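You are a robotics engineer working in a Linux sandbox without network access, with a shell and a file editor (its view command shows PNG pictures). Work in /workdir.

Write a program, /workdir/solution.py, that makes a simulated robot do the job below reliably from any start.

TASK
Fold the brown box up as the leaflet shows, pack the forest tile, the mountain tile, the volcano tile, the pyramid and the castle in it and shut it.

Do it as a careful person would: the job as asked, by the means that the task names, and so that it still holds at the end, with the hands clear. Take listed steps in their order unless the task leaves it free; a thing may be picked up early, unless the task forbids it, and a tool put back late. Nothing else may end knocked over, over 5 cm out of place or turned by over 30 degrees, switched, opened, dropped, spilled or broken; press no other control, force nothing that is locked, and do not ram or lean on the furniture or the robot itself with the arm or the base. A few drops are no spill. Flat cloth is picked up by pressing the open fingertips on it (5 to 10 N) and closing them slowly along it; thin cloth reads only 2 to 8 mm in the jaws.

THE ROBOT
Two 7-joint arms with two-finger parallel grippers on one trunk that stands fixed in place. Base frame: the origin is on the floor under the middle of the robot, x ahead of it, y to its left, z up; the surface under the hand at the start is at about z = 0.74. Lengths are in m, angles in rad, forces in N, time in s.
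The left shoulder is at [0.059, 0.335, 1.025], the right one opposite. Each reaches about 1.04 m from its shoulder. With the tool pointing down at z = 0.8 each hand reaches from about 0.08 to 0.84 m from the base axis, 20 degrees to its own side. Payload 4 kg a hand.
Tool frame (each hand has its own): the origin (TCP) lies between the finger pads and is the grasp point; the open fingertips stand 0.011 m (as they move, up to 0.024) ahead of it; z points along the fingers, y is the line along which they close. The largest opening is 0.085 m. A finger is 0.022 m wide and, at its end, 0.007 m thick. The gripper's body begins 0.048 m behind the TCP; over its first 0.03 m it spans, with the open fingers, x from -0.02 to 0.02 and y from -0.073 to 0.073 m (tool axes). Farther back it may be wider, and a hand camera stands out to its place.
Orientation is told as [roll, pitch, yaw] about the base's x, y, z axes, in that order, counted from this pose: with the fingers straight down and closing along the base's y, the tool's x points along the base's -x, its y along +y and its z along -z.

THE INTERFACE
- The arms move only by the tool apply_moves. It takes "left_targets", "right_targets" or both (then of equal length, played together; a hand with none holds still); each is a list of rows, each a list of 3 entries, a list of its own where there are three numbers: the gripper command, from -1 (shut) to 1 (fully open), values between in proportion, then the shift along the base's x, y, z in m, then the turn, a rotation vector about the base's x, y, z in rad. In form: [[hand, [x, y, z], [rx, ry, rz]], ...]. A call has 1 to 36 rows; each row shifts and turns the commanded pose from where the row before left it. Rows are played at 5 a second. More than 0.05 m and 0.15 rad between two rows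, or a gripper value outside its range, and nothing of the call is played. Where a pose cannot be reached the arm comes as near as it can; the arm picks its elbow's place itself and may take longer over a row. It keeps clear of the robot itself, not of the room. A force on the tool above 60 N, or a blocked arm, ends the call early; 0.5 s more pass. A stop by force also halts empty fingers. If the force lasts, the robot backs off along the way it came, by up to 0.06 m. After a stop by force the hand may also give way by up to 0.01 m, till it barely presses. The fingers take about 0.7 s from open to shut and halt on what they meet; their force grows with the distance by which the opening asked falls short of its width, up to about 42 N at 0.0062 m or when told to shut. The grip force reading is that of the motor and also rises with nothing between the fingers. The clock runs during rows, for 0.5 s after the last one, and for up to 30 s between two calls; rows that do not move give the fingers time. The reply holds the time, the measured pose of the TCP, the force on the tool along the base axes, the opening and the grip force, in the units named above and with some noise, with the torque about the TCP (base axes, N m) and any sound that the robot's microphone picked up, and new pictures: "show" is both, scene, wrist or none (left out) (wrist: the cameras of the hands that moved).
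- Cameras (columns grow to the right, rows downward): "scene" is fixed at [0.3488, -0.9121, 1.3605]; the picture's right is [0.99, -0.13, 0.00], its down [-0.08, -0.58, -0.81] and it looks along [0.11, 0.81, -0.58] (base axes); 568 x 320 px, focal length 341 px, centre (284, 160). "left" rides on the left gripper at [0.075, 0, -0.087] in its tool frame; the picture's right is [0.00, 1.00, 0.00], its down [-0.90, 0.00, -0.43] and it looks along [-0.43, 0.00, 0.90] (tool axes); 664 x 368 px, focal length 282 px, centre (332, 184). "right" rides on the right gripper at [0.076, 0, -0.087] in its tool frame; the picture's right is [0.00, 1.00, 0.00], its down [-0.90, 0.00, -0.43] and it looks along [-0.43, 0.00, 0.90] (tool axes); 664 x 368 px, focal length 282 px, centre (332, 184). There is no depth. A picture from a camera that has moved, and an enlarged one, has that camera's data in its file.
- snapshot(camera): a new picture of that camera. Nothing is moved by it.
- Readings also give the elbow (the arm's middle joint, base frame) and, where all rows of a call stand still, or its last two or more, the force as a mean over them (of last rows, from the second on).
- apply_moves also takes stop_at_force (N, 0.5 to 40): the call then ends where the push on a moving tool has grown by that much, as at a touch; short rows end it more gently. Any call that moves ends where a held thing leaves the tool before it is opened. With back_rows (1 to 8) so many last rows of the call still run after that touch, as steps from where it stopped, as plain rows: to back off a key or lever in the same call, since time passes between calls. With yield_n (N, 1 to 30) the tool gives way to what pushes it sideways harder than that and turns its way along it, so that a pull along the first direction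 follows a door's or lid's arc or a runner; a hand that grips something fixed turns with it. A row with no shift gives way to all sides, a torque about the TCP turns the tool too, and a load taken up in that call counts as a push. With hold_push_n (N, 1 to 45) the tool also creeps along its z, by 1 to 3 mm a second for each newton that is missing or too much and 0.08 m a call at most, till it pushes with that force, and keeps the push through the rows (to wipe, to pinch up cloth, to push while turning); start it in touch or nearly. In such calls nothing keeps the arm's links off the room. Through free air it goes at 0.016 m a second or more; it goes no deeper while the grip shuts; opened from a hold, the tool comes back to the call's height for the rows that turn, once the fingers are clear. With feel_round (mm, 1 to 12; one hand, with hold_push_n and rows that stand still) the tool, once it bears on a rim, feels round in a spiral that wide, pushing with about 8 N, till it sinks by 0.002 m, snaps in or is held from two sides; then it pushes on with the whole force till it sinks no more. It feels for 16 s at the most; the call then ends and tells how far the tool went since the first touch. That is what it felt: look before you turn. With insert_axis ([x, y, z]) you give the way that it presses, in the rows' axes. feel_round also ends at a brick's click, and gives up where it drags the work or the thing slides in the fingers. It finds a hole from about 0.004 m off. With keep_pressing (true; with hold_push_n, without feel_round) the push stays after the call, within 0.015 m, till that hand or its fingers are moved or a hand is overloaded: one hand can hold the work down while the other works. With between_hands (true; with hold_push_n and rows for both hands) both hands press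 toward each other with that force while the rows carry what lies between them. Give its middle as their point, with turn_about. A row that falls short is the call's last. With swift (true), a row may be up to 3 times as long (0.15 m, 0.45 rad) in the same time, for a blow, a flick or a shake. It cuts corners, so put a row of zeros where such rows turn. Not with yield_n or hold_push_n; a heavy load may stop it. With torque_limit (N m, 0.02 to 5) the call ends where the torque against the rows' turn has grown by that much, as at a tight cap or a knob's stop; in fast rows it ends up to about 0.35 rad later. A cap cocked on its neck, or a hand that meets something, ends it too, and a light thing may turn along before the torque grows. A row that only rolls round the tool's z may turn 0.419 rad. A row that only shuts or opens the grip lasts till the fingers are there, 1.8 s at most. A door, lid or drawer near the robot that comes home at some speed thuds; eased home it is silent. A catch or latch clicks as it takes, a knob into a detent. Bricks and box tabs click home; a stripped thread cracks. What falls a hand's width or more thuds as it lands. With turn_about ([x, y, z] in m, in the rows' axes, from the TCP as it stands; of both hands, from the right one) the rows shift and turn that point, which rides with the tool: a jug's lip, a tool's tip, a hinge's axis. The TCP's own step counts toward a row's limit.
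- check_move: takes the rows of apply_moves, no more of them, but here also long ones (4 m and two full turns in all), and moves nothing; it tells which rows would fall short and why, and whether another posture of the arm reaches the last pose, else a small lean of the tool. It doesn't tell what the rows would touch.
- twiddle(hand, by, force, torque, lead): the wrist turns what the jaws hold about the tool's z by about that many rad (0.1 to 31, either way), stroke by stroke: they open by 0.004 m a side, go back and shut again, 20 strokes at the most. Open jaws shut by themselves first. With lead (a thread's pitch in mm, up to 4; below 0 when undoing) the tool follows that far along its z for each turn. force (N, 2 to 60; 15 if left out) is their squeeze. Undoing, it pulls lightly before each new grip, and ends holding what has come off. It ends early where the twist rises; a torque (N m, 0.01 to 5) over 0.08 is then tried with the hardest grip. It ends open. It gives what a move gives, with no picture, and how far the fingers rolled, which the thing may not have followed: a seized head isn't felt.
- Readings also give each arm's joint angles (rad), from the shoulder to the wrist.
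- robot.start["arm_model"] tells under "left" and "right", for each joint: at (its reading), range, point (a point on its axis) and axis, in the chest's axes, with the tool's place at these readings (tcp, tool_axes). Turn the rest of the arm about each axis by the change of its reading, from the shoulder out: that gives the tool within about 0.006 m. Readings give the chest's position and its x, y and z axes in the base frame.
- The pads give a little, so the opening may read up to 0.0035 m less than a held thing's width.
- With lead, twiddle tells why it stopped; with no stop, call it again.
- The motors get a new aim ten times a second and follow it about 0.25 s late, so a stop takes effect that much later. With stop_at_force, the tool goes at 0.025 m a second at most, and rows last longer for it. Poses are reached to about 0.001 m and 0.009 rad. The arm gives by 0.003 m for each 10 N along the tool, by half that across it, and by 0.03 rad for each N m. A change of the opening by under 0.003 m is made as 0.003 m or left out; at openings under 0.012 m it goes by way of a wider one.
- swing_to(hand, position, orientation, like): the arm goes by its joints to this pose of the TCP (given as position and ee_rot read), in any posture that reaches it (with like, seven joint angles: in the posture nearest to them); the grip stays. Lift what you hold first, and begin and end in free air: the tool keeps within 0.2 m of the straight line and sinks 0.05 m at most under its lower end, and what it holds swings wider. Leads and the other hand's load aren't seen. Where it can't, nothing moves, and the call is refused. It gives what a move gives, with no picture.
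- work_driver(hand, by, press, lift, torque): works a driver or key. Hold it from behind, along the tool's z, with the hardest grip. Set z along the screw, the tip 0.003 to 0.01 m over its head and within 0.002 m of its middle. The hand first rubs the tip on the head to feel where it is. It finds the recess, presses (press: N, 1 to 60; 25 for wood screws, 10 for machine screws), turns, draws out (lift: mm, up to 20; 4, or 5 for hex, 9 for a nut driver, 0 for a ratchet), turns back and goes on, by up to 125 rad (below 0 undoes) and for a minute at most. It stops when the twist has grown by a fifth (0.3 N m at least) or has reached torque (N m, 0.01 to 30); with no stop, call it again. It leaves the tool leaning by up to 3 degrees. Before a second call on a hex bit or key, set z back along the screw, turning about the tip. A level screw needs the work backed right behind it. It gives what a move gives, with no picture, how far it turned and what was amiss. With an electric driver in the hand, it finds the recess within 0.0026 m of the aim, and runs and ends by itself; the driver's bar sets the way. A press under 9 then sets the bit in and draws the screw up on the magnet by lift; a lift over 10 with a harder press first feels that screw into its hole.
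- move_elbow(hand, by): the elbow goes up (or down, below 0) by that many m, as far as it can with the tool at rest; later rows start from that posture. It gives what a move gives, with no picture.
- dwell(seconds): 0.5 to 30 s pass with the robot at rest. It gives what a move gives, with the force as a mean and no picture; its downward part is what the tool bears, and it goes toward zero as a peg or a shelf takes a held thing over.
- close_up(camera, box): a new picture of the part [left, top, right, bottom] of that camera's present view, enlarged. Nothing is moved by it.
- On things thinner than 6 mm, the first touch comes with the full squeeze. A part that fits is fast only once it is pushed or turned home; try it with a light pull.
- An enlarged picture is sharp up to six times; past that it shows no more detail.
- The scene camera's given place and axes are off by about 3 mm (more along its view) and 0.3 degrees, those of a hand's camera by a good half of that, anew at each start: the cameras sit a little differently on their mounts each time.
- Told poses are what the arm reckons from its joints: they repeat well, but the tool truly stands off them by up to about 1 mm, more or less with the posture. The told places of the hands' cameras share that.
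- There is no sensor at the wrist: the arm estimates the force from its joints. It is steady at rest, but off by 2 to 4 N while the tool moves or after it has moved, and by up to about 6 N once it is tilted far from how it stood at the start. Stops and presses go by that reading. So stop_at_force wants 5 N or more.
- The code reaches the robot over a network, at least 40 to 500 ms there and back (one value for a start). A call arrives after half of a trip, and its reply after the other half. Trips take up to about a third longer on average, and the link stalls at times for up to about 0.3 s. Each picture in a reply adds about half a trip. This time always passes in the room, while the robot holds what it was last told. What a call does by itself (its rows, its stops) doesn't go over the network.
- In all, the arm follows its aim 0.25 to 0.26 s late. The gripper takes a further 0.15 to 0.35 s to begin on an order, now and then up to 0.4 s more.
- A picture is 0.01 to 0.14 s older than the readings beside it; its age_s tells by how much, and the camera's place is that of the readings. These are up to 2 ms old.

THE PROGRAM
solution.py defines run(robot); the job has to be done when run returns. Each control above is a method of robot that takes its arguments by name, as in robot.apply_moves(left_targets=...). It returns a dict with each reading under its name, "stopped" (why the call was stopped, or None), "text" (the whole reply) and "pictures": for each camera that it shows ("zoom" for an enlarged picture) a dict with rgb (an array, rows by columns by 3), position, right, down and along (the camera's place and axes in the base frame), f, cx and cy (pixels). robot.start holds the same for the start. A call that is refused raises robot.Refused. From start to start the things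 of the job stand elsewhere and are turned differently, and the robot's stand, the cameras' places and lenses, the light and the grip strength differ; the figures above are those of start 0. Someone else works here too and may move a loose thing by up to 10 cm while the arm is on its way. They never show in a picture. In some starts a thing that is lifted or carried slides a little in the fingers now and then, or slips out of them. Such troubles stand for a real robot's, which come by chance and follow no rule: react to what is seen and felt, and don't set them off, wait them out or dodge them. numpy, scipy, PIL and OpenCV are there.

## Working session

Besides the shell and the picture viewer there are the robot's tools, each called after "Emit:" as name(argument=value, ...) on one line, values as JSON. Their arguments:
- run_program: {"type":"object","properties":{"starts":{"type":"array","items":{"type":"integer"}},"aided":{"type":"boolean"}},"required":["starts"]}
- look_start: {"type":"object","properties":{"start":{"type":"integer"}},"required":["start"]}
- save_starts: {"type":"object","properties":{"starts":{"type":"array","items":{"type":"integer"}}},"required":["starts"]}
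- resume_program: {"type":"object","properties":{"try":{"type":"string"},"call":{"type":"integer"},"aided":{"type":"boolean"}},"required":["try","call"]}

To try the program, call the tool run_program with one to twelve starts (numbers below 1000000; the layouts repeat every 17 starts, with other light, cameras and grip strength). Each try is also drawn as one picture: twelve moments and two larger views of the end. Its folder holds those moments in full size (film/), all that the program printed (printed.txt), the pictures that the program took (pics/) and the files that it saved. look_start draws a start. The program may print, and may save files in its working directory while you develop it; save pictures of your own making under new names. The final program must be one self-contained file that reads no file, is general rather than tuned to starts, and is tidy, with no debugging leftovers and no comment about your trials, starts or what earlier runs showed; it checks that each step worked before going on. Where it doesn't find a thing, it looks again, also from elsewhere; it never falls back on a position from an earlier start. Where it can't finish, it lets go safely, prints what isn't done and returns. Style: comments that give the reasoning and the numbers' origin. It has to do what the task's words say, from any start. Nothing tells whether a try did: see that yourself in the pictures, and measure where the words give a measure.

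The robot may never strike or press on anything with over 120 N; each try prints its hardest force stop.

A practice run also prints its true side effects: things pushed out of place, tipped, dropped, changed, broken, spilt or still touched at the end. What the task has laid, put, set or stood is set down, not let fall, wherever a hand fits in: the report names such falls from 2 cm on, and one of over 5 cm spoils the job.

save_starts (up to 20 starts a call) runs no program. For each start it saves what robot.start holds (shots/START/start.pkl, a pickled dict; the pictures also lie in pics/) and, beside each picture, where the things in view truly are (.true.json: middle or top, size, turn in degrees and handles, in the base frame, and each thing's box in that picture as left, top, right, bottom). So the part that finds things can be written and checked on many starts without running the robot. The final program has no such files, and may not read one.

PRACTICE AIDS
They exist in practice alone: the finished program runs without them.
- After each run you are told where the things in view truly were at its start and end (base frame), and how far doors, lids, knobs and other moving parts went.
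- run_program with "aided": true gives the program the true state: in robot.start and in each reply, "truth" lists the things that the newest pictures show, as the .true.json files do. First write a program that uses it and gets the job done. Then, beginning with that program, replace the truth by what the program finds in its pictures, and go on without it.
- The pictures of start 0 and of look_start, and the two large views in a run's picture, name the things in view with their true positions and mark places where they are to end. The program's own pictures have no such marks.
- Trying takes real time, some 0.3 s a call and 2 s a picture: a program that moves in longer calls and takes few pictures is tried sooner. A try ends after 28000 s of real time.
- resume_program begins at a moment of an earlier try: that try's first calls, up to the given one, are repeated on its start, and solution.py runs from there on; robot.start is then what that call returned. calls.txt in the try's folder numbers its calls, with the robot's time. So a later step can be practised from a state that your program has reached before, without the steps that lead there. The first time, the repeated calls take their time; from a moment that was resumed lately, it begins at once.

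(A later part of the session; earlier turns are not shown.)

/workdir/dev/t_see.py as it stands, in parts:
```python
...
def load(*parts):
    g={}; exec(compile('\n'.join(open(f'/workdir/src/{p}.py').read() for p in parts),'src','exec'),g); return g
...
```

```bash
cd /workdir; ls runs/082_start207; cat runs/082_start207/printed.txt; cat runs/082_start207/calls.txt | cut -c1-400
```

```text
calls.txt
film
film.png
pics
printed.txt
solution.py
Stopped: a hand did not get where it was sent. Not done: finding the blank, moving it to a free place, folding the sides, folding the ears, rolling the front wall over, moving the box nearer, creasing the wings and the flap, raising the back wall, packing the tiles, shutting the lid.
1 3.9 s apply_moves
2 4.3 s snapshot
3 4.9 s snapshot
4 8.9 s apply_moves
5 9.3 s snapshot
6 9.9 s snapshot
7 16.3 s apply_moves
8 16.7 s snapshot
9 17.2 s snapshot
10 21.6 s apply_moves
11 22.7 s apply_moves
12 23.7 s apply_moves
13 25.1 s dwell
14 26.2 s apply_moves
15 27.6 s apply_moves
16 29.9 s apply_moves
17 31.0 s apply_moves
18 32.3 s dwell
19 33.6 s apply_moves
20 34.7 s apply_moves
21 35.7 s apply_moves
22 37.1 s dwell
```

```bash
cd /workdir; cat src/g_main.py; cat src/dbg.py; cat mk.py
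```

```text
# ---------------------------------------------------------------------------------------------
# The job

STEPS = [("finding the blank", find_blank), ("moving it to a free place", make_room),
         ("folding the sides", fold_sides), ("folding the ears", fold_ears),
         ("rolling the front wall over", fold_front), ("moving the box nearer", slide_box),
         ("creasing the wings and the flap", crease_lid), ("raising the back wall", raise_lid),
         ("packing the tiles", pack_tiles), ("shutting the lid", shut_lid)]


def let_go(job):
    """Set down a tile that is in the hand, let go of any card and take both hands up and apart."""
    rig = job.rig
    rig.dwell(0.5)
    for hand in HANDS:
        rig.adopt(hand)
        if rig.aim[hand].opening == 0 and rig.width(hand) > FLATS - 10:
            rig.move({hand: rig.aim[hand].at_height(-5)}, step=5, carrying=True, stop_at_force=5)
        if rig.aim[hand].opening == 0 and rig.width(hand) > 0.8:
            rig.move({hand: rig.aim[hand].opened(min(rig.width(hand) + 20, 85))}, rest=4)
    for hand in sorted(HANDS, key=lambda hand: -rig.aim[hand].tip[2]):
        # A hand that is laid over may be under a panel, so it first draws back along itself.
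        q = rig.aim[hand]
        if np.linalg.norm(q.lean) > 40:
            rig.move({hand: q.moved(-70 * q.R[:, 2])}, step=15, rest=0)
        job.lift(hand, 215)
    if job.box:
        job.stand({hand: q.at_height(215) for hand, q in over_blank(job.box).items()})


def attempt(job, step):
    """Do a step; each takes up the work where it stands, so it can be begun again after a mishap.

    Returns what went wrong in the end, or None.
    """
    mishaps = (Trouble, job.rig.robot.Refused)
    for _ in range(3):
        try:
            return step(job)
        except mishaps as error:
            reason = str(error)
        try:
            let_go(job)
            job.check()
        except mishaps as error:
            return f"{reason}; after that, {error}"
    return reason


def run(robot):
    job = Job(robot)
    for k, (_, step) in enumerate(STEPS):
        reason = attempt(job, step)
        if reason:
            print(f"Stopped: {reason}. Not done: {', '.join(name for name, _ in STEPS[k:])}.")
            return
    print("The box is folded, the five tiles are in it and the lid is shut.")
# ---- development only
import pickle, traceback, os
np.set_printoptions(precision=1, suppress=True, linewidth=200)
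SHORT = {h: "".join(w[0] for w in h.split()) if " " in h else h for h in HINGES}
SHORT.update({"far wing": "fW", "near wing": "nW"})
def true_name(h):
    h = h.replace("far ", "left ").replace("near ", "right ").replace(" wing", " lid wing")
    return "brown box " + ("lid flap" if h == "flap" else h)
LOG = open("log.txt", "w")
def log(*a):
    print(*a, file=LOG); LOG.flush()
def say(*a):
    print(*a); log(*a)
class Spy:
    def __init__(self, robot, n=0):
        self.r, self.n, self.start, self.Refused = robot, n, robot.start, robot.Refused
        self.T, self.now, self.t = {}, {}, 0
        self.take(robot.start)
    def take(self, r):
        self.t = r.get("t", self.t)
        for t in r.get("truth") or []:
            self.T[t["name"]] = t
            if "now" in t: self.now[t["name"]] = (t["now"], self.n)
    def __getattr__(self, name):
        def call(**kw):
            try: r = getattr(self.r, name)(**kw)
            except self.Refused as e:
                LAST.append("refused " + str(e)[:200] + " @" + "/".join(f.name for f in traceback.extract_stack()[-7:-1])); raise
            self.n += 1; self.take(r)
            J = [np.degrees(r.get(h + "_joint angles", [0, 0, 0, 0, 0, 1, 0])) for h in HANDS]
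            if name in ("swing_to", "move_elbow"): log("   #%d %s" % (self.n, name), kw["hand"], np.degrees(r[kw["hand"] + "_joint angles"]), r["stopped"] or "")
            for h, j in zip(HANDS, J):
                if j[5] < 5 or abs(j[4]) > 135 or abs(j[6]) > 165 or j[5] > 112: log("     #%d WRIST %s" % (self.n, h[0]), j[4:])
            if name == "apply_moves":
                ex = [l for l in r["text"].split("\n") if l.strip() and not l.startswith(("t:", "left_", "right_", "chest", "truth", "left joints", "right joints", "stops so"))]
                if ex: log("   #%d" % self.n, " / ".join(ex)[:230])
            return r
        return call
_view, _look, _move = Job.view, Job.look, Rig.move
REC = []
def view(self, hand):
    v = _view(self, hand); v.n = self.rig.robot.n
    REC.append(dict(n=v.n, hand=hand, reply={k: x for k, x in self.rig.reply.items() if k not in ("pictures", "truth")}, mount=v.mount.copy(),
                    box=self.box and (self.box.x, self.box.y, self.box.yaw, dict(self.box.angles)), T=dict(self.rig.robot.T),
                    picture=dict(rgb=(v.rgb - 4).astype("u1"), position=v.place / 1000, right=v.axes[0], down=v.axes[1], along=v.axes[2], f=v.f, cx=v.centre[0] + .5, cy=v.centre[1] + .5)))
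    return v
def angles(job, n0=0):
    s = job.rig.robot; o = []
    for h in HINGES:
        t = s.now.get(true_name(h)); e = job.box.angles[h]
        if abs(e) > 2.5 or (t and abs(t[0]) > 2.5): o.append("%s %.0f/%s" % (SHORT[h], e, "%.0f" % t[0] if t and t[1] > n0 else "?"))
    return " ".join(o)
def look(self, *a, **k):
    s = self.rig.robot; n0 = s.n
    try: moved = _look(self, *a, **k)
    finally:
        b = s.T.get("brown box"); B = self.box
        e = np.array([B.x - b["centre"][0] * 1000, B.y - b["centre"][1] * 1000, wrap(B.yaw - b["yaw"] + 180)]) if b else ""
        log("  look #%d" % s.n, np.array([B.x, B.y, B.yaw]), "err", e, angles(self, n0))
    return moved
_fit = fit_box
FOUND = []
def fit_box(*a, **k):
    r = _fit(*a, **k); log("      fit %.2f" % r[1]) if r[1] < .8 else 0
    return r
_hex = hexagons
def hexagons(view, *a, **k):
    r = _hex(view, *a, **k); o = "  hex #%d %s " % (view.n, view.hand[0])
    for n, (st, f, *_) in r.items():
        t = SPY[0].T.get(n)
        if st > .03: o += "| %s %.2f " % (n[:3], st) + ("%.0f,%.0f %.0f z%.0f " % (f.x - t["centre"][0] * 1000, f.y - t["centre"][1] * 1000, wrap(f.yaw - t["yaw"] - 30, 60), t["centre"][2] * 1000 - 740) if t else "%.0f,%.0f " % (f.x, f.y))
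    log(o); return r
SPY = []
def tight(q, elbow=None):
    b = hand_balls(q); b[:, 3] -= 4
    e = [(0, 0, z, 38 if z > -150 else 46) for z in range(-85, -320, -25)] + [(x, y, -100, 18) for x in (50, 75) for y in (-28, 0, 28)]
    e = np.array(e, float); e[:, :3] = q.p + e[:, :3] @ q.R.T
    f = np.zeros((0, 4)) if elbow is None else np.c_[np.linspace(q.wrist, np.array(elbow) * 1000, 10), np.full(10, 47)]
    return np.vstack([b, e, f])
def gap(a, b): return (np.linalg.norm(a[:, None, :3] - b[:, :3], axis=-1) - a[:, None, 3] - b[:, 3]).min()
def move(self, ways, *a, **k):
    plan = {h: self._rows(h, ways[h], 15) if h in ways else [self.pose(h)] for h in HANDS}
    gaps = [gap(*[tight(plan[h][min(i, len(plan[h]) - 1)]) for h in HANDS]) for i in range(max(map(len, plan.values())))]
    r = _move(self, ways, *a, **k)
    g2 = gap(*[tight(self.pose(h), self.reply[h + "_elbow"]) for h in HANDS])
    if min(min(gaps), g2) < 12: log("     #%d GAP %.0f (row %d/%d) end %.0f" % (self.robot.n, min(gaps), np.argmin(gaps), len(gaps), g2))
    for h in ways:
        f = self.force(h); e = self.pose(h).p - self.aim[h].p
        if np.abs(f).max() > 7 or np.abs(e).max() > 2.5: log("     #%d %s F%s e%s w%.1f" % (self.robot.n, h[0], f, e, self.width(h)))
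    return r
Job.view, Job.look, Rig.move = view, look, move
_la = bear_on_lid
def bear_on_lid(job, r, f):
    a = _la(job, r, f); log("  felt lid %.1f at r=%d" % (a, r)); return a
_let = let_go
def let_go(job):
    log(traceback.format_exc()) if 0 else 0; say("  MISHAP #%d" % job.rig.robot.n, LAST[-1] if LAST else "?"); _let(job)
LAST = []
_ti = Trouble.__init__
def ti(self, *a):
    _ti(self, *a); LAST.append("%s @%s" % (a[0][:150], "/".join(f.name for f in traceback.extract_stack()[-6:-1])))
Trouble.__init__ = ti
def dump(job):
    b = job.box; r = job.room
    return dict(n=job.rig.robot.n, model=job.rig.model, mounts={h: m.copy() for h, m in job.mounts.items()}, box=b and (b.x, b.y, b.yaw, dict(b.angles)), room=r and r.__dict__,
                aim={h: (q.p, q.yaw, q.lean, q.opening) for h, q in job.rig.aim.items()}, packed=dict(job.packed), holds={h: f.__name__ for h, f in job.holds.items()}, tiles={n: (t.x, t.y, t.yaw) for n, t in job.tiles.items()})
def run(robot):
    steps = [globals()[n] for n in DEV_STEPS]
    if DEV_STATE:
        st = pickle.loads(DEV_STATE); robot.start["arm_model"] = st["model"]
        job = Job(Spy(robot, st["n"])); job.mounts = st["mounts"]; job.box = Box(*st["box"]); job.packed = st["packed"]; job.holds = {h: globals()[f] for h, f in st.get("holds", {}).items()}; job.tiles = {n: Frame(*t) for n, t in st.get("tiles", {}).items()}
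        job.room = Room.__new__(Room); job.room.__dict__.update(st["room"]); job.rig.aim = {h: Pose(*a) for h, a in st["aim"].items()}
    else:
        job = Job(Spy(robot))
    s = job.rig.robot; states = {}; SPY.append(s)
    try:
        for step in steps:
            states[step.__name__] = dump(job); log("== %s #%d t=%.0f" % (step.__name__, s.n, s.t))
            why = attempt(job, step)
            if why: raise Trouble(why)
        states["end"] = dump(job); log("== end #%d t=%.0f" % (s.n, s.t)); say("done t=%.0f" % s.t, " ".join("%s %.0f" % (SHORT[h], s.now[true_name(h)][0]) for h in HINGES if true_name(h) in s.now))
    except Exception as e:
        log(traceback.format_exc()); say("FAILED in", step.__name__, "#%d" % s.n, repr(e)[:200])
    pickle.dump(states, open("states.pkl", "wb")); pickle.dump(REC, open("views.pkl", "wb"))
#!/usr/bin/env python3
"""mk.py first last [run]: dev solution with steps first..last; with run, from that run's saved state"""
import sys,glob,pickle,os,py_compile,zlib
STEPS="find_blank make_room fold_sides fold_ears fold_front slide_box crease_lid raise_lid pack_tiles shut_lid".split()
a,b=STEPS.index(sys.argv[1]),STEPS.index(sys.argv[2])
parts=[p for p in sorted(glob.glob('/workdir/src/[a-g]_*.py'))]
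src='\n\n'.join(open(p).read() for p in parts); st='None'
if len(sys.argv)>3:
    r=glob.glob('/workdir/runs/%s*'%sys.argv[3])[0]; S=pickle.load(open(r+'/states.pkl','rb')); s=S.get(STEPS[a]) or S['end']
    st='__import__("zlib").decompress(%r)'%zlib.compress(pickle.dumps(s)); print('resume',os.path.basename(r),s['n'])
src+='\nDEV_STEPS=%r\nDEV_STATE=%s\n'%(STEPS[a:b+1],st)+open('/workdir/src/dbg.py').read()
if os.environ.get('X'): src+='\n'+open('/workdir/dev/'+os.environ['X']).read()
open('/workdir/solution.py','w').write(src); py_compile.compile('/workdir/solution.py',doraise=True); print('ok')
```

```bash
cd /workdir; ./mk.py find_blank make_room
```

```text
ok
```

Emit:
run_program(starts=[207], aided=true)

```text
start 207: the program ran to its end; ended at 37 s after 22 calls; force stops 0; side effects: none; picture: runs/083_start207/film.png
truly, at the start (base frame, m): brown box middle [0.468, -0.114, 0.741], turned 145.0 degrees; forest tile middle [0.54, 0.227, 0.756], turned 10.0 degrees; brown box inside top [0.467, -0.115, 0.743], turned 145.0 degrees; mountain tile middle [0.457, 0.212, 0.756], turned 10.0 degrees; volcano tile middle [0.373, 0.197, 0.756], turned 10.0 degrees; pyramid middle [0.515, 0.141, 0.756], turned 10.0 degrees; castle middle [0.426, 0.125, 0.756], turned 10.0 degrees; tile board middle [0.464, 0.173, 0.743], turned 100.0 degrees; brown box front wall middle [0.528, -0.026, 0.741], turned to -0.0 degrees (shut 90.0, open 0.0); brown box right side middle [0.368, -0.045, 0.741], turned to 0.0 degrees (shut 90.0, open 0.0); brown box wall top middle [0.544, -0.003, 0.741], turned to -0.0 degrees (shut 90.0, open 0.0); brown box right front ear middle [0.429, 0.043, 0.741], turned to -0.0 degrees (shut 90.0, open 0.0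); brown box inner wall middle [0.56, 0.019, 0.741], turned to -0.0 degrees (shut 90.0, open 0.0); brown box back wall middle [0.407, -0.201, 0.741], turned to -0.0 degrees (shut 90.0, open 0.0); brown box right back ear middle [0.308, -0.132, 0.741], turned to 0.0 degrees (shut 90.0, open 0.0); brown box left side middle [0.567, -0.183, 0.741], turned to 0.0 degrees (shut 90.0, open 0.0)
truly, at the end (base frame, m): brown box middle [0.468, -0.114, 0.741], turned 145.0 degrees; forest tile middle [0.54, 0.227, 0.756], turned 10.0 degrees; brown box inside top [0.467, -0.115, 0.743], turned 145.0 degrees; mountain tile middle [0.457, 0.212, 0.756], turned 10.0 degrees; volcano tile middle [0.373, 0.197, 0.756], turned 10.0 degrees; pyramid middle [0.515, 0.141, 0.756], turned 10.0 degrees; castle middle [0.426, 0.125, 0.756], turned 10.0 degrees; brown box right front ear middle [0.429, 0.043, 0.741], turned to -0.0 degrees (shut 90.0, open 0.0); brown box left back ear middle [0.507, -0.269, 0.741], turned to 0.0 degrees (shut 90.0, open 0.0); brown box left lid wing middle [0.439, -0.35, 0.741], turned to 0.0 degrees (shut 90.0, open 0.0); tile board middle [0.464, 0.173, 0.743], turned 100.0 degrees; brown box inner wall middle [0.56, 0.019, 0.741], turned to -0.0 degrees (shut 90.0, open 0.0); brown box wall top middle [0.544, -0.003, 0.741], turned to -0.0 degrees (shut 90.0, open 0.0); brown box front wall middle [0.528, -0.026, 0.741], turned to -0.0 degrees (shut 90.0, open 0.0); brown box lid middle [0.35, -0.284, 0.741], turned to 0.0 degrees (shut 90.0, open 0.0); brown box back wall middle [0.407, -0.201, 0.741], turned to -0.0 degrees (shut 90.0, open 0.0)
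truly, parts that move: brown box front wall turns from 90 (shut) to 0 (open) degrees: -0 at the start, -0 to -0 on the way, -0 at the end; brown box right side turns from 90 (shut) to 0 (open) degrees: 0 at the start, 0 to 0 on the way, 0 at the end; brown box wall top turns from 90 (shut) to 0 (open) degrees: -0 at the start, -0 to -0 on the way, -0 at the end; brown box right front ear turns from 90 (shut) to 0 (open) degrees: -0 at the start, -0 to -0 on the way, -0 at the end; brown box inner wall turns from 90 (shut) to 0 (open) degrees: -0 at the start, -0 to -0 on the way, -0 at the end; brown box back wall turns from 90 (shut) to 0 (open) degrees: -0 at the start, -0 to -0 on the way, -0 at the end; brown box right back ear turns from 90 (shut) to 0 (open) degrees: 0 at the start, 0 to 0 on the way, 0 at the end; brown box left side turns from 90 (shut) to 0 (open) degrees: 0 at the start, 0 to 0 on the way, 0 at the end
  MISHAP #12 a hand did not get where it was sent @attempt/find_blank/views_from/stand/travel
  MISHAP #17 a hand did not get where it was sent @attempt/find_blank/views_from/stand/travel
  MISHAP #21 a hand did not get where it was sent @attempt/find_blank/views_from/stand/travel
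FAILED in find_blank #22 Trouble('a hand did not get where it was sent')
```

```bash
cd /workdir; cat runs/083_start207/log.txt | cut -c1-330; sed -n 1,400p src/b_see.py
```

```text
== find_blank #0 t=0
   #10 left hand out of reach, approached as far as the arm can: row 2 (row 2: joint 1 at its end (1 is at the shoulder); short by 0.018 m and 0.07 rad)
     #10 l F[ 1.4 -1.6  0.7] e[-52.6  76.3 140.7] w0.0
   #11 left hand out of reach, approached as far as the arm can: row 1 (row 1: joint 1 at its end (1 is at the shoulder); short by 0.03 m and 0.105 rad)
     #11 l F[-0.3 -2.   2.2] e[-49.7  75.1 137.5] w0.0
   #12 left hand out of reach, approached as far as the arm can: row 1 (row 1: joint 1 at its end (1 is at the shoulder); short by 0.029 m and 0.105 rad)
     #12 l F[ 0.  -1.9  1.9] e[-47.6  74.1 135.5] w0.0
  MISHAP #12 a hand did not get where it was sent @attempt/find_blank/views_from/stand/travel
   #14 left hand out of reach, approached as far as the arm can: row 1 (row 1: joint 1 at its end (1 is at the shoulder); short by 0.027 m and 0.0 rad)
     #15 l F[ 1.2 -1.3  2.2] e[ 32.5 -58.7 -14.2] w85.3
     #15 r F[-1.8  1.3  1.1] e[  11.4 -141.    -0.1] w85.3
     #16 WRIST l [  26.    85.9 -175.3]
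   #16 left hand out of reach, approached as far as the arm can: row 7 (row 7: joint 1, 7 at its end (1 is at the shoulder); short by 0.002 m and 0.087 rad)
     #16 l F[ 1.3 -1.2  0.5] e[ 18.1 -31.3  -8.2] w85.3
     #16 r F[0.  0.1 2. ] e[  7.2 -99.4   0.5] w85.3
     #17 WRIST l [  24.9   85.3 -175.2]
   #17 left hand out of reach, approached as far as the arm can: row 1 (row 1: joint 1, 7 at its end (1 is at the shoulder); short by 0.003 m and 0.105 rad)
     #17 l F[ 0.9 -2.3  1.2] e[ 17.2 -28.6  -8.2] w85.3
     #17 r F[0.3 0.  2.1] e[  7.3 -93.9  -0.2] w85.3
  MISHAP #17 a hand did not get where it was sent @attempt/find_blank/views_from/stand/travel
     #18 WRIST l [  24.9   85.4 -175.2]
     #19 WRIST l [  24.2   86.4 -175.7]
   #19 left hand out of reach, approached as far as the arm can: row 2 (row 2: joint 1, 7 at its end (1 is at the shoulder); short by 0.002 m and 0.105 rad)
     #19 l F[ 0.7 -0.4  0.8] e[ 16.7 -26.8   0.7] w85.3
     #19 r F[ 0.3 -0.5  1.5] e[  7.3 -88.    0. ] w85.3
     #20 WRIST l [  22.8   85.9 -175.4]
   #20 left hand out of reach, approached as far as the arm can: row 1 (row 1: joint 1, 7 at its end (1 is at the shoulder); short by 0.002 m and 0.105 rad)
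     #20 l F[ 0.9 -0.1  1.7] e[ 16.4 -25.1   0.7] w85.3
     #20 r F[ 0.2 -0.6  2.2] e[  6.5 -81.9   0.2] w85.3
     #21 WRIST l [  22.    84.7 -176.1]
   #21 left hand out of reach, approached as far as the arm can: row 1 (row 1: joint 1, 7 at its end (1 is at the shoulder); short by 0.002 m and 0.105 rad)
     #21 l F[ 2.  -0.6  1.2] e[ 15.5 -23.3   0.4] w85.3
     #21 r F[-0.2 -1.2  1.3] e[  5.7 -77.4   0.5] w85.3
  MISHAP #21 a hand did not get where it was sent @attempt/find_blank/views_from/stand/travel
     #22 WRIST l [  22.1   85.  -176. ]
Traceback (most recent call last):
  File "solution.py", line 1861, in run
    if why: raise Trouble(why)
            ^^^^^^^^^^^^^^^^^^
<run_path>.Trouble: a hand did not get where it was sent

FAILED in find_blank #22 Trouble('a hand did not get where it was sent')
# ---------------------------------------------------------------------------------------------
# The box as a model, and fitting it to the hand cameras' pictures

CARD = 3.0
SIDE = {1: "far", -1: "near"}
END = {1: "front", -1: "back"}


def panel_table():
    """name: (parent, a point of the hinge, the way out from it, convex outlines when flat).

    Measured on enlarged pictures of the flat blank.
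    """
    def strip(u0, v0, u1, v1):
        return [(u0, v0), (u1, v1), (-u1, v1), (-u0, v0)]

    def mirrored(k, *outline):
        return [(k * u, v) for u, v in outline]

    tabs = [mirrored(k, (37, 185), (70.5, 185), (70.5, 188.3), (37, 188.3)) for k in SIDE]
    panels = {
        "floor": (None, None, None, [strip(96.5, -81.5, 96.5, 82)]),
        "front wall": ("floor", (0, 82), (0, 1), [strip(98.2, 82, 98.2, 131.5)]),
        "wall top": ("front wall", (0, 131.5), (0, 1), [strip(94.3, 131.5, 94.3, 138)]),
        "inner wall": ("wall top", (0, 138), (0, 1), [strip(94, 138, 91, 185.3)] + tabs),
        "back wall": ("floor", (0, -81.5), (0, -1), [strip(96.5, -81.5, 96.5, -130)]),
        "lid": ("back wall", (0, -130), (0, -1), [strip(92.5, -130, 92.5, -283)]),
        "flap": ("lid", (0, -283), (0, -1), [strip(85, -283, 74, -324.5)])}
    for k, side in SIDE.items():
        panels[f"{side} side"] = ("floor", (k * 96.5, 0), (k, 0), [mirrored(
            k, (96.5, -79), (145.5, -79), (145.5, 79), (96.5, 79))])
        panels[f"{side} front ear"] = (f"{side} side", (0, 78.5), (0, 1), [mirrored(
            k, (99.8, 78.5), (143.5, 78.5), (143.5, 118), (133.6, 138.4), (99.8, 138.4))])
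        panels[f"{side} back ear"] = (f"{side} side", (0, -78.5), (0, -1), [mirrored(
            k, (99.2, -78.5), (143, -78.5), (143, -115), (132.8, -134.5), (99.2, -134.5))])
        panels[f"{side} wing"] = ("lid", (k * 92, 0), (k, 0), [mirrored(
            k, (92.5, -137.2), (99.2, -138.4), (106.4, -143.2), (114.7, -151.6), (122, -163),
            (131.8, -181.3), (131.8, -261.7), (92.5, -275.8))])
    return panels


PANELS = panel_table()
HINGES = list(PANELS)[1:]


class Box(Frame):
    """The box's place on the table and the angle of each hinge (0 is flat, 90 folded in)."""

    def __init__(self, x, y, yaw, angles=None):
        super().__init__(x, y, yaw)
        self.angles = {**dict.fromkeys(HINGES, 0.0), **(angles or {})}

    def placed(self, x, y, yaw):
        return Box(x, y, yaw, self.angles)

    def folded(self, angles):
        return Box(self.x, self.y, self.yaw, {**self.angles, **angles})

    def apart(self, other):
        """How far the ends of the box lie from those of another placing of it."""
        ends = [[0, 100, 0], [0, -250, 0]]
        return np.linalg.norm(self.world(ends) - other.world(ends), axis=1).max()

    def slabs(self):
        """The corners of every convex piece of card, in the base frame."""
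        placing, slabs = {}, []
        for name, (parent, hinge, out, outlines) in PANELS.items():
            R, t = self.R, self.world([0, 0, 0])
            if parent:
                R0, t0 = placing[parent]
                at = np.array([*hinge, CARD / 2])
                R = R0 @ turn([out[1] * self.angles[name], -out[0] * self.angles[name], 0])
                t = t0 + R0 @ at - R @ at
            placing[name] = R, t
            slabs += [np.array([(*p, z) for z in (0, CARD) for p in outline]) @ R.T + t
                      for outline in outlines]
        return slabs


def sample(image, pixels, outside=0.0):
    """Bilinear values of an image at an array of (column, row)."""
    at = np.asarray(pixels, np.float32).reshape(-1, pixels.shape[-2], 2)
    values = cv2.remap(image, at, None, cv2.INTER_LINEAR, borderValue=outside)
    return values.reshape(pixels.shape[:-1] + image.shape[2:])


def filled(shape, point_sets):
    """Mask of the convex hulls of some sets of pixels."""
    mask = np.zeros(shape, np.uint8)
    for points in point_sets:
        corners = np.round(np.clip(points, -2e4, 2e4) * 8).astype(np.int32)
        cv2.fillConvexPoly(mask, cv2.convexHull(corners), 1, shift=3)
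    return mask


def hand_balls(q, whole=False):
    """(x, y, z, radius) of balls that cover the fingers of a hand at q, or the whole hand."""
    end, half = finger_length(q.opening), q.opening / 2
    balls = [(x, k * y, z, r) for k in SIDE for y, z, r, xs in (
        (half + 3, end - 4, 8, (-6, 6)), (half + 3, end - 14, 9, (-6, 6)),
        (half + 5, end - 26, 12, (-5, 5)), (half + 13, end - 42, 19, (0,)),
        (half * 0.7 + 22, end - 62, 25, (0,))) for x in xs]
    if whole:
        balls += [(0, 0, z, 52) for z in range(-85, -330, -40)]
        balls += [(x, y, -100, 36) for x in (45, 76) for y in (-40, 0, 40)]
    balls = np.array(balls, float)
    return np.c_[q.p + balls[:, :3] @ q.R.T, balls[:, 3]]


def arm_balls(rig, hand, whole):
    """The same for a hand where it is now; the whole of it takes in the forearm."""
    q = rig.pose(hand)
    forearm = np.linspace(q.wrist, np.array(rig.reply[hand + "_elbow"]) * 1000, 8 * whole)
    return np.vstack([hand_balls(q, whole), np.c_[forearm, np.full(len(forearm), 60)]])


class View:
    """One picture of a hand camera.

    `brown` is log(red / blue), which shadows leave alone. It is counted from the commonest grey,
    the table's, to take out the colour cast; the card then reads 0.47. `mount` is how far the
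    camera truly sits off its told place, as a shift and a turn in its own axes.
    """

    def __init__(self, picture, hand, mount, balls):
        self.hand, self.mount = hand, mount
        self.rgb = picture["rgb"].astype(np.float32) + 4
        self.shape = self.rgb.shape[:2]
        self.place = np.array(picture["position"]) * 1000
        self.axes = np.array([picture[key] for key in ("right", "down", "along")])
        self.f, self.centre = picture["f"], np.array([picture["cx"], picture["cy"]]) - 0.5
        self.clear = self._not_behind(balls)
        brown, light = np.log(self.rgb[..., 0] / self.rgb[..., 2]), cv2.blur(self.rgb[..., 1], (3, 3))
        counts, greys = np.histogram(cv2.blur(brown, (3, 3))[light > 60], 25, (-0.28, 0.22))
        self.brown = brown - float(greys[np.argmax(counts)] + 0.01)
        # 1 on card, -1 on the table, 0 where the robot hides which it is. Whatever is dark looks
        # grey, so it takes more light to tell the table than the card.
        least, most = -np.clip((light - 25) / 20, 0, 1), np.clip((light - 12) / 10, 0, 1)
        self.card = self.clear * np.clip((cv2.blur(self.brown, (3, 3)) - 0.26) / 0.15, least, most)

    def _not_behind(self, balls):
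        rows, columns = np.mgrid[1.5:self.shape[0]:4, 1.5:self.shape[1]:4]
        rays = self.rays(np.dstack([columns, rows]))
        centres = balls[:, :3] - self.place
        along = np.maximum(rays @ centres.T, 0)
        clear = np.all(np.sum(centres ** 2, 1) - along ** 2 > balls[:, 3] ** 2, -1)
        return cv2.resize(clear.astype(np.float32), self.shape[::-1])

    def rays(self, pixels):
        d = np.concatenate([(pixels - self.centre) / self.f, np.ones_like(pixels[..., :1])], -1)
        return d / np.linalg.norm(d, axis=-1, keepdims=True) @ turn(self.mount[3:]).T @ self.axes

    def depth(self, points):
        return (points - self.place) @ self.axes[2]

    def project(self, points, mount=None):
        mount = self.mount if mount is None else mount
        c = ((points - self.place) @ self.axes.T - mount[:3]) @ turn(mount[3:])
        return c[..., :2] / np.maximum(c[..., 2:], 1) * self.f + self.centre

    def covered(self, slabs):
        return filled(self.shape, [self.project(s) for s in slabs if self.depth(s).min() > 15])

    def outline(self, slabs):
        """Points where the card should stand out against the table, 5 pixels apart.

        Each is given as two corners, its share of the way between them, and its outward normal.
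        """
        found, first = [], 0
        for slab in slabs:
            pixels = self.project(slab)
            if self.depth(slab).min() > 15:
                hull = cv2.convexHull(pixels.astype(np.float32), returnPoints=False)[:, 0]
                for a, b in zip(hull, np.roll(hull, -1)):
                    d = pixels[b] - pixels[a]
                    length = np.linalg.norm(d)
                    for t in np.arange(3, min(length, 3000) - 2.5, 5) / max(length, 1):
                        found.append((first + a, first + b, t, d[1] / length, -d[0] / length))
            first += len(slab)
        found = np.array(found).reshape(-1, 5)
        ends, share, normals = found[:, :2].astype(int), found[:, 2:3], found[:, 3:]
        if len(found):
            at = between(self.project(np.vstack(slabs)), ends, share)
            across = at[:, None] + normals[:, None] * np.array([-4, 1.5, 3, 5])[:, None]
            covered = self.covered(slabs).astype(np.float32)
            keep = ((sample(self.clear, across).min(1) > 0.9)
                    & (sample(covered, across[:, 2:]).max(1) < 0.1))
            ends, share, normals = ends[keep], share[keep], normals[keep]
        return ends, share, normals

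    def edges(self, at, normals, reach):
        """How far along each normal card turns into table; nan where it doesn't within reach."""
        steps = np.arange(-reach - 4, reach + 5)
        line = at[:, None] + normals[:, None] * steps[:, None]
        along = normals[:, None, ::-1] * [1, -1]
        brown = np.mean([sample(self.brown, line + along * k) for k in (-1.5, 0, 1.5)], 0)
        card = sample(self.card, line)

        def beside(values, offsets):
            return np.mean([values[:, 4 + k:len(steps) - 4 + k] for k in offsets], 0)

        inner, outer = beside(brown, (-3, -2)), beside(brown, (2, 3))
        real = (beside(card, (-3, -2)) > 0.3) & (beside(card, (2, 3, 4)) < -0.5)
        sharp = beside(brown, (-3, -2, -1)) - beside(brown, (1, 2, 3))
        best = np.argmax(np.where(real, sharp * (1 - 0.3 * abs(steps[4:-4]) / reach), -1), 1)
        pick = np.arange(len(at)), best
        share = (beside(brown, (-1, 0, 1)) - outer)[pick] / np.maximum((inner - outer)[pick], 0.1)
        return np.where(real[pick], steps[4:-4][best] + 3 * (np.clip(share, 0, 1) - 0.5), np.nan)


def between(pixels, ends, share):
    return pixels[ends[:, 0]] * (1 - share) + pixels[ends[:, 1]] * share


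def fit_box(views, box, loose, mounts=None):
    """Move the model until its outline lies on the card's edges in all views.

    `loose` tells by how many degrees a hinge may be off; the others are trusted to 1.5. Given
    `mounts`, those are fitted too. Returns the box and the share of its outline that was found,
    which is 0 where the views leave its place open.
    """
    prior = np.r_[box.x, box.y, box.yaw, [box.angles[h] for h in HINGES], np.zeros(12)]
    # The two arms' reckonings differ by up to 3 mm, so where both look, the left camera may shift
    # by the stated spread of its mount.
    shifting = 2 if mounts else len({view.hand for view in views}) - 1
    spread = np.r_[30, 30, 10, [loose.get(h, 1.5) for h in HINGES], [2, 2, 3, 0.2, 0.2, 0.2] * shifting]
    first = {hand: 3 + len(HINGES) + 6 * k for k, hand in enumerate(HANDS)}

    def model(values):
        return Box(*values[:3], dict(zip(HINGES, values[3:])))

    def pixels(values):
        corners = np.vstack(model(values).slabs())
        return [view.project(corners, view.mount + values[first[view.hand]:][:6]) for view in views]

    values = prior.copy()
    count = len(spread)
    for reach in (16, 12, 8, 5, 3, 3):
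        now = pixels(values)
        nudged = [pixels(values + 0.05 * unit) for unit in np.eye(len(values))[:count]]
        slabs, slopes, misses = model(values).slabs(), [], []
        for i, view in enumerate(views):
            ends, share, normals = view.outline(slabs)
            if len(ends):
                at = between(now[i], ends, share)
                misses.append(view.edges(at, normals, reach))
                slopes.append(np.transpose([np.sum((between(p[i], ends, share) - at) * normals, 1)
                                            for p in nudged]) / 0.05)
        if not misses:
            return box, 0.0
        miss, slope = np.concatenate(misses), np.vstack(slopes)
        seen = ~np.isnan(miss)
        miss, slope, change = miss[seen], slope[seen], np.zeros(count)
        for _ in range(6):
            # Neighbouring points err alike, so each counts as good to 1.5 pixels only.
            weight = 1 / (1 + ((miss - slope @ change) / (reach / 4)) ** 2) ** 2 / 1.5 ** 2
            normal = slope.T * weight @ slope + np.diag(spread ** -2.0)
            pull = slope.T * weight @ miss + (prior - values)[:count] / spread ** 2
            change = np.linalg.solve(normal, pull)
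        values[:count] += change
    doubt = np.sqrt(np.diag(np.linalg.inv(normal)))
    found = np.sum(abs(miss - slope @ change) < 1.5) / len(seen) * (doubt[:2].max() < 2)
    if mounts and found > 0.6:
        for hand in HANDS:
            mounts[hand] += values[first[hand]:][:6]
    return model(values), found


def scan_hinges(views, box, choices):
    """The choice of hinge angles whose picture covers most card and least table."""
    def score(angles):
        slabs = box.folded(angles).slabs()
        return sum(np.sum(view.covered(slabs) * view.card) for view in views)
    return box.folded(max(choices, key=score))


def search_box(views, box, span, turns):
    """The best place for the box within `span` of where it is thought to be, to about 4 mm."""
    cell, half = 4, 100
    steps = np.arange(-half - span // cell, half + span // cell + 1) * cell
    ground = np.dstack([*np.meshgrid(box.x + steps, box.y + steps), np.full((len(steps),) * 2, TABLE)])
    maps = [sample(view.card, view.project(ground)) for view in views]
    best = (-np.inf, box)
    for yaw in box.yaw + np.asarray(turns):
        slabs, score = box.placed(box.x, box.y, yaw).slabs(), 0
        for view, ground_map in zip(views, maps):
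            # What the card hides of the table from this camera, against a rim of bare table.
            eye = view.place - UP * TABLE
            hidden = [eye[:2] + (s[:, :2] - eye[:2]) * eye[2] / np.maximum(view.place[2] - s[:, 2:], 20)
                      for s in slabs]
            mask = filled((2 * half + 1,) * 2, [(h - [box.x, box.y]) / cell + half for h in hidden])
            pattern = 3.0 * mask - 2.0 * cv2.dilate(mask, np.ones((9, 9)))
            score = score + cv2.matchTemplate(ground_map, pattern.astype(np.float32), cv2.TM_CCORR)
        row, column = np.unravel_index(np.argmax(score), score.shape)
        if score[row, column] > best[0]:
            best = score[row, column], box.placed(*ground[row + half, column + half, :2], wrap(yaw))
    return best[1]


def locate_box(views, box, loose, choices):
    """Fit the box where it was, and wherever else it looks to be: someone may have moved it."""
    def fitted(start):
        return fit_box(views, scan_hinges(views, start, choices), loose)

    near = fitted(box)
    # Once its place is known, the hinges may turn out to have been guessed wrong.
    others = fitted(near[0]), fitted(search_box(views, near[0], 140, range(-40, 41, 5)))
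    other = max(others, key=lambda fit: fit[1])
    return other if other[1] > near[1] + 0.04 else near
```

View /workdir/runs/083_start207/film.png

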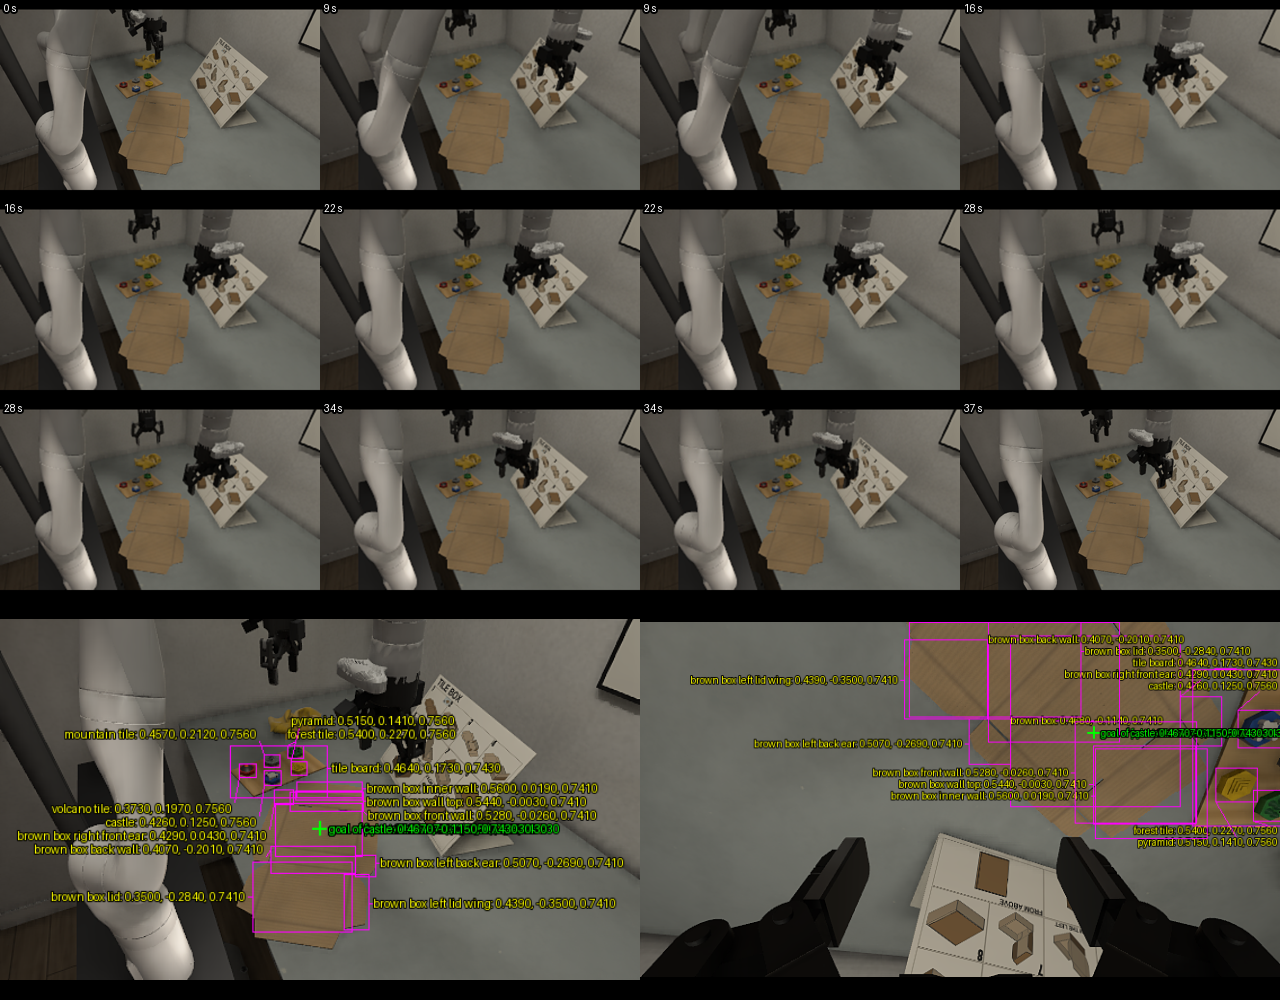

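```bash
cd /workdir; cat dev/j.py; python3 dev/j.py 083_start207 0 30; python3 - <<'E'
import pickle,numpy as np
np.set_printoptions(precision=2,suppress=True,linewidth=200)
S=pickle.load(open('runs/083_start207/states.pkl','rb'))
m=S['find_blank']['model']
for h in m:
    print(h)
    for k,v in m[h].items(): print(k,np.array(v) if not isinstance(v,str) else v)
E
```

```text
from v import *
for r in recs(sys.argv[1]):
    if int(sys.argv[2])<=r['n']<=int(sys.argv[3]):
        p=r['reply']; print(r['n'],*['%s %s e%s'%(h[0],np.array(p[h+'_joint angles'])*57.3,np.array(p[h+'_elbow'])*1000) for h in g['HANDS']])
2 l [163.4 -42.5  90.2  80.6  42.9  96.7 113.1] e[ 331.1  398.  1338.8] r [14.  16.3  3.1 82.4 -1.  81.2 79. ] e[ 177.1 -307.1 1427.9]
3 l [163.4 -42.5  90.2  80.6  42.9  96.7 113.1] e[ 331.1  398.  1338.8] r [14.  16.3  3.1 82.4 -1.  81.2 79. ] e[ 177.1 -307.1 1427.9]
5 l [171.1 -32.2 116.4  75.7  28.5  89.   38.7] e[ 279.1  350.  1384.1] r [  6.8  32.2  25.   59.9 -13.1  90.5  14.6] e[ 285.  -309.  1380.1]
6 l [171.1 -32.2 116.4  75.7  28.5  89.   38.7] e[ 279.1  350.  1384.1] r [  6.8  32.2  25.   59.9 -13.1  90.5  14.6] e[ 285.  -309.  1380.1]
8 l [ 175.6  -40.4  105.3   71.1   38.9   95.2 -152.2] e[ 327.9  336.9 1348.9] r [ 24.6  19.9  45.9  82.7 -14.5  83.3 -68.9] e[ 197.  -274.8 1418.9]
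9 l [ 175.6  -40.4  105.3   71.1   38.9   95.2 -152.2] e[ 327.9  336.9 1348.9] r [ 24.6  19.9  45.9  82.7 -14.5  83.3 -68.9] e[ 197.  -274.8 1418.9]
left
at [ 2.37 -0.8   1.41  1.57  0.79  1.68  2.22]
range [[-3.05  3.05]
 [-2.2   2.2 ]
 [-3.05  3.05]
 [ 0.03  2.53]
 [-3.05  3.05]
 [-2.04  2.04]
 [-3.05  3.05]]
point [[ 0.06  0.33 -0.13]
 [ 0.06  0.33  0.  ]
 [ 0.18  0.43  0.15]
 [ 0.28  0.53  0.3 ]
 [ 0.4   0.36  0.33]
 [ 0.47  0.28  0.34]
 [ 0.47  0.28  0.17]]
axis [[ 0.    0.   -1.  ]
 [ 0.69 -0.72  0.  ]
 [ 0.51  0.5   0.7 ]
 [ 0.61  0.37 -0.71]
 [ 0.61 -0.79  0.11]
 [ 0.79  0.61  0.  ]
 [ 0.    0.   -1.  ]]
slides [False False False False False False False]
tcp [0.47 0.28 0.03]
tool_axes [[-1. -0. -0.]
 [-0.  1.  0.]
 [ 0.  0. -1.]]
right
at [ 0.4   0.41 -0.28  1.31  0.11  1.44  2.47]
range [[-3.05  3.05]
 [-2.2   2.2 ]
 [-3.05  3.05]
 [ 0.03  2.53]
 [-3.05  3.05]
 [-2.04  2.04]
 [-3.05  3.05]]
point [[ 0.06 -0.33 -0.13]
 [ 0.06 -0.33  0.  ]
 [ 0.14 -0.31  0.19]
 [ 0.21 -0.27  0.39]
 [ 0.37 -0.14  0.36]
 [ 0.45 -0.07  0.35]
 [ 0.45 -0.07  0.18]]
axis [[ 0.    0.    1.  ]
 [-0.39  0.92  0.  ]
 [-0.37 -0.16 -0.92]
 [-0.61  0.79  0.11]
 [-0.77 -0.62  0.13]
 [-0.62  0.78 -0.  ]
 [-0.    0.    1.  ]]
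slides [False False False False False False False]
tcp [ 0.45 -0.07  0.04]
tool_axes [[-1. -0. -0.]
 [-0.  1. -0.]
 [ 0. -0. -1.]]
```

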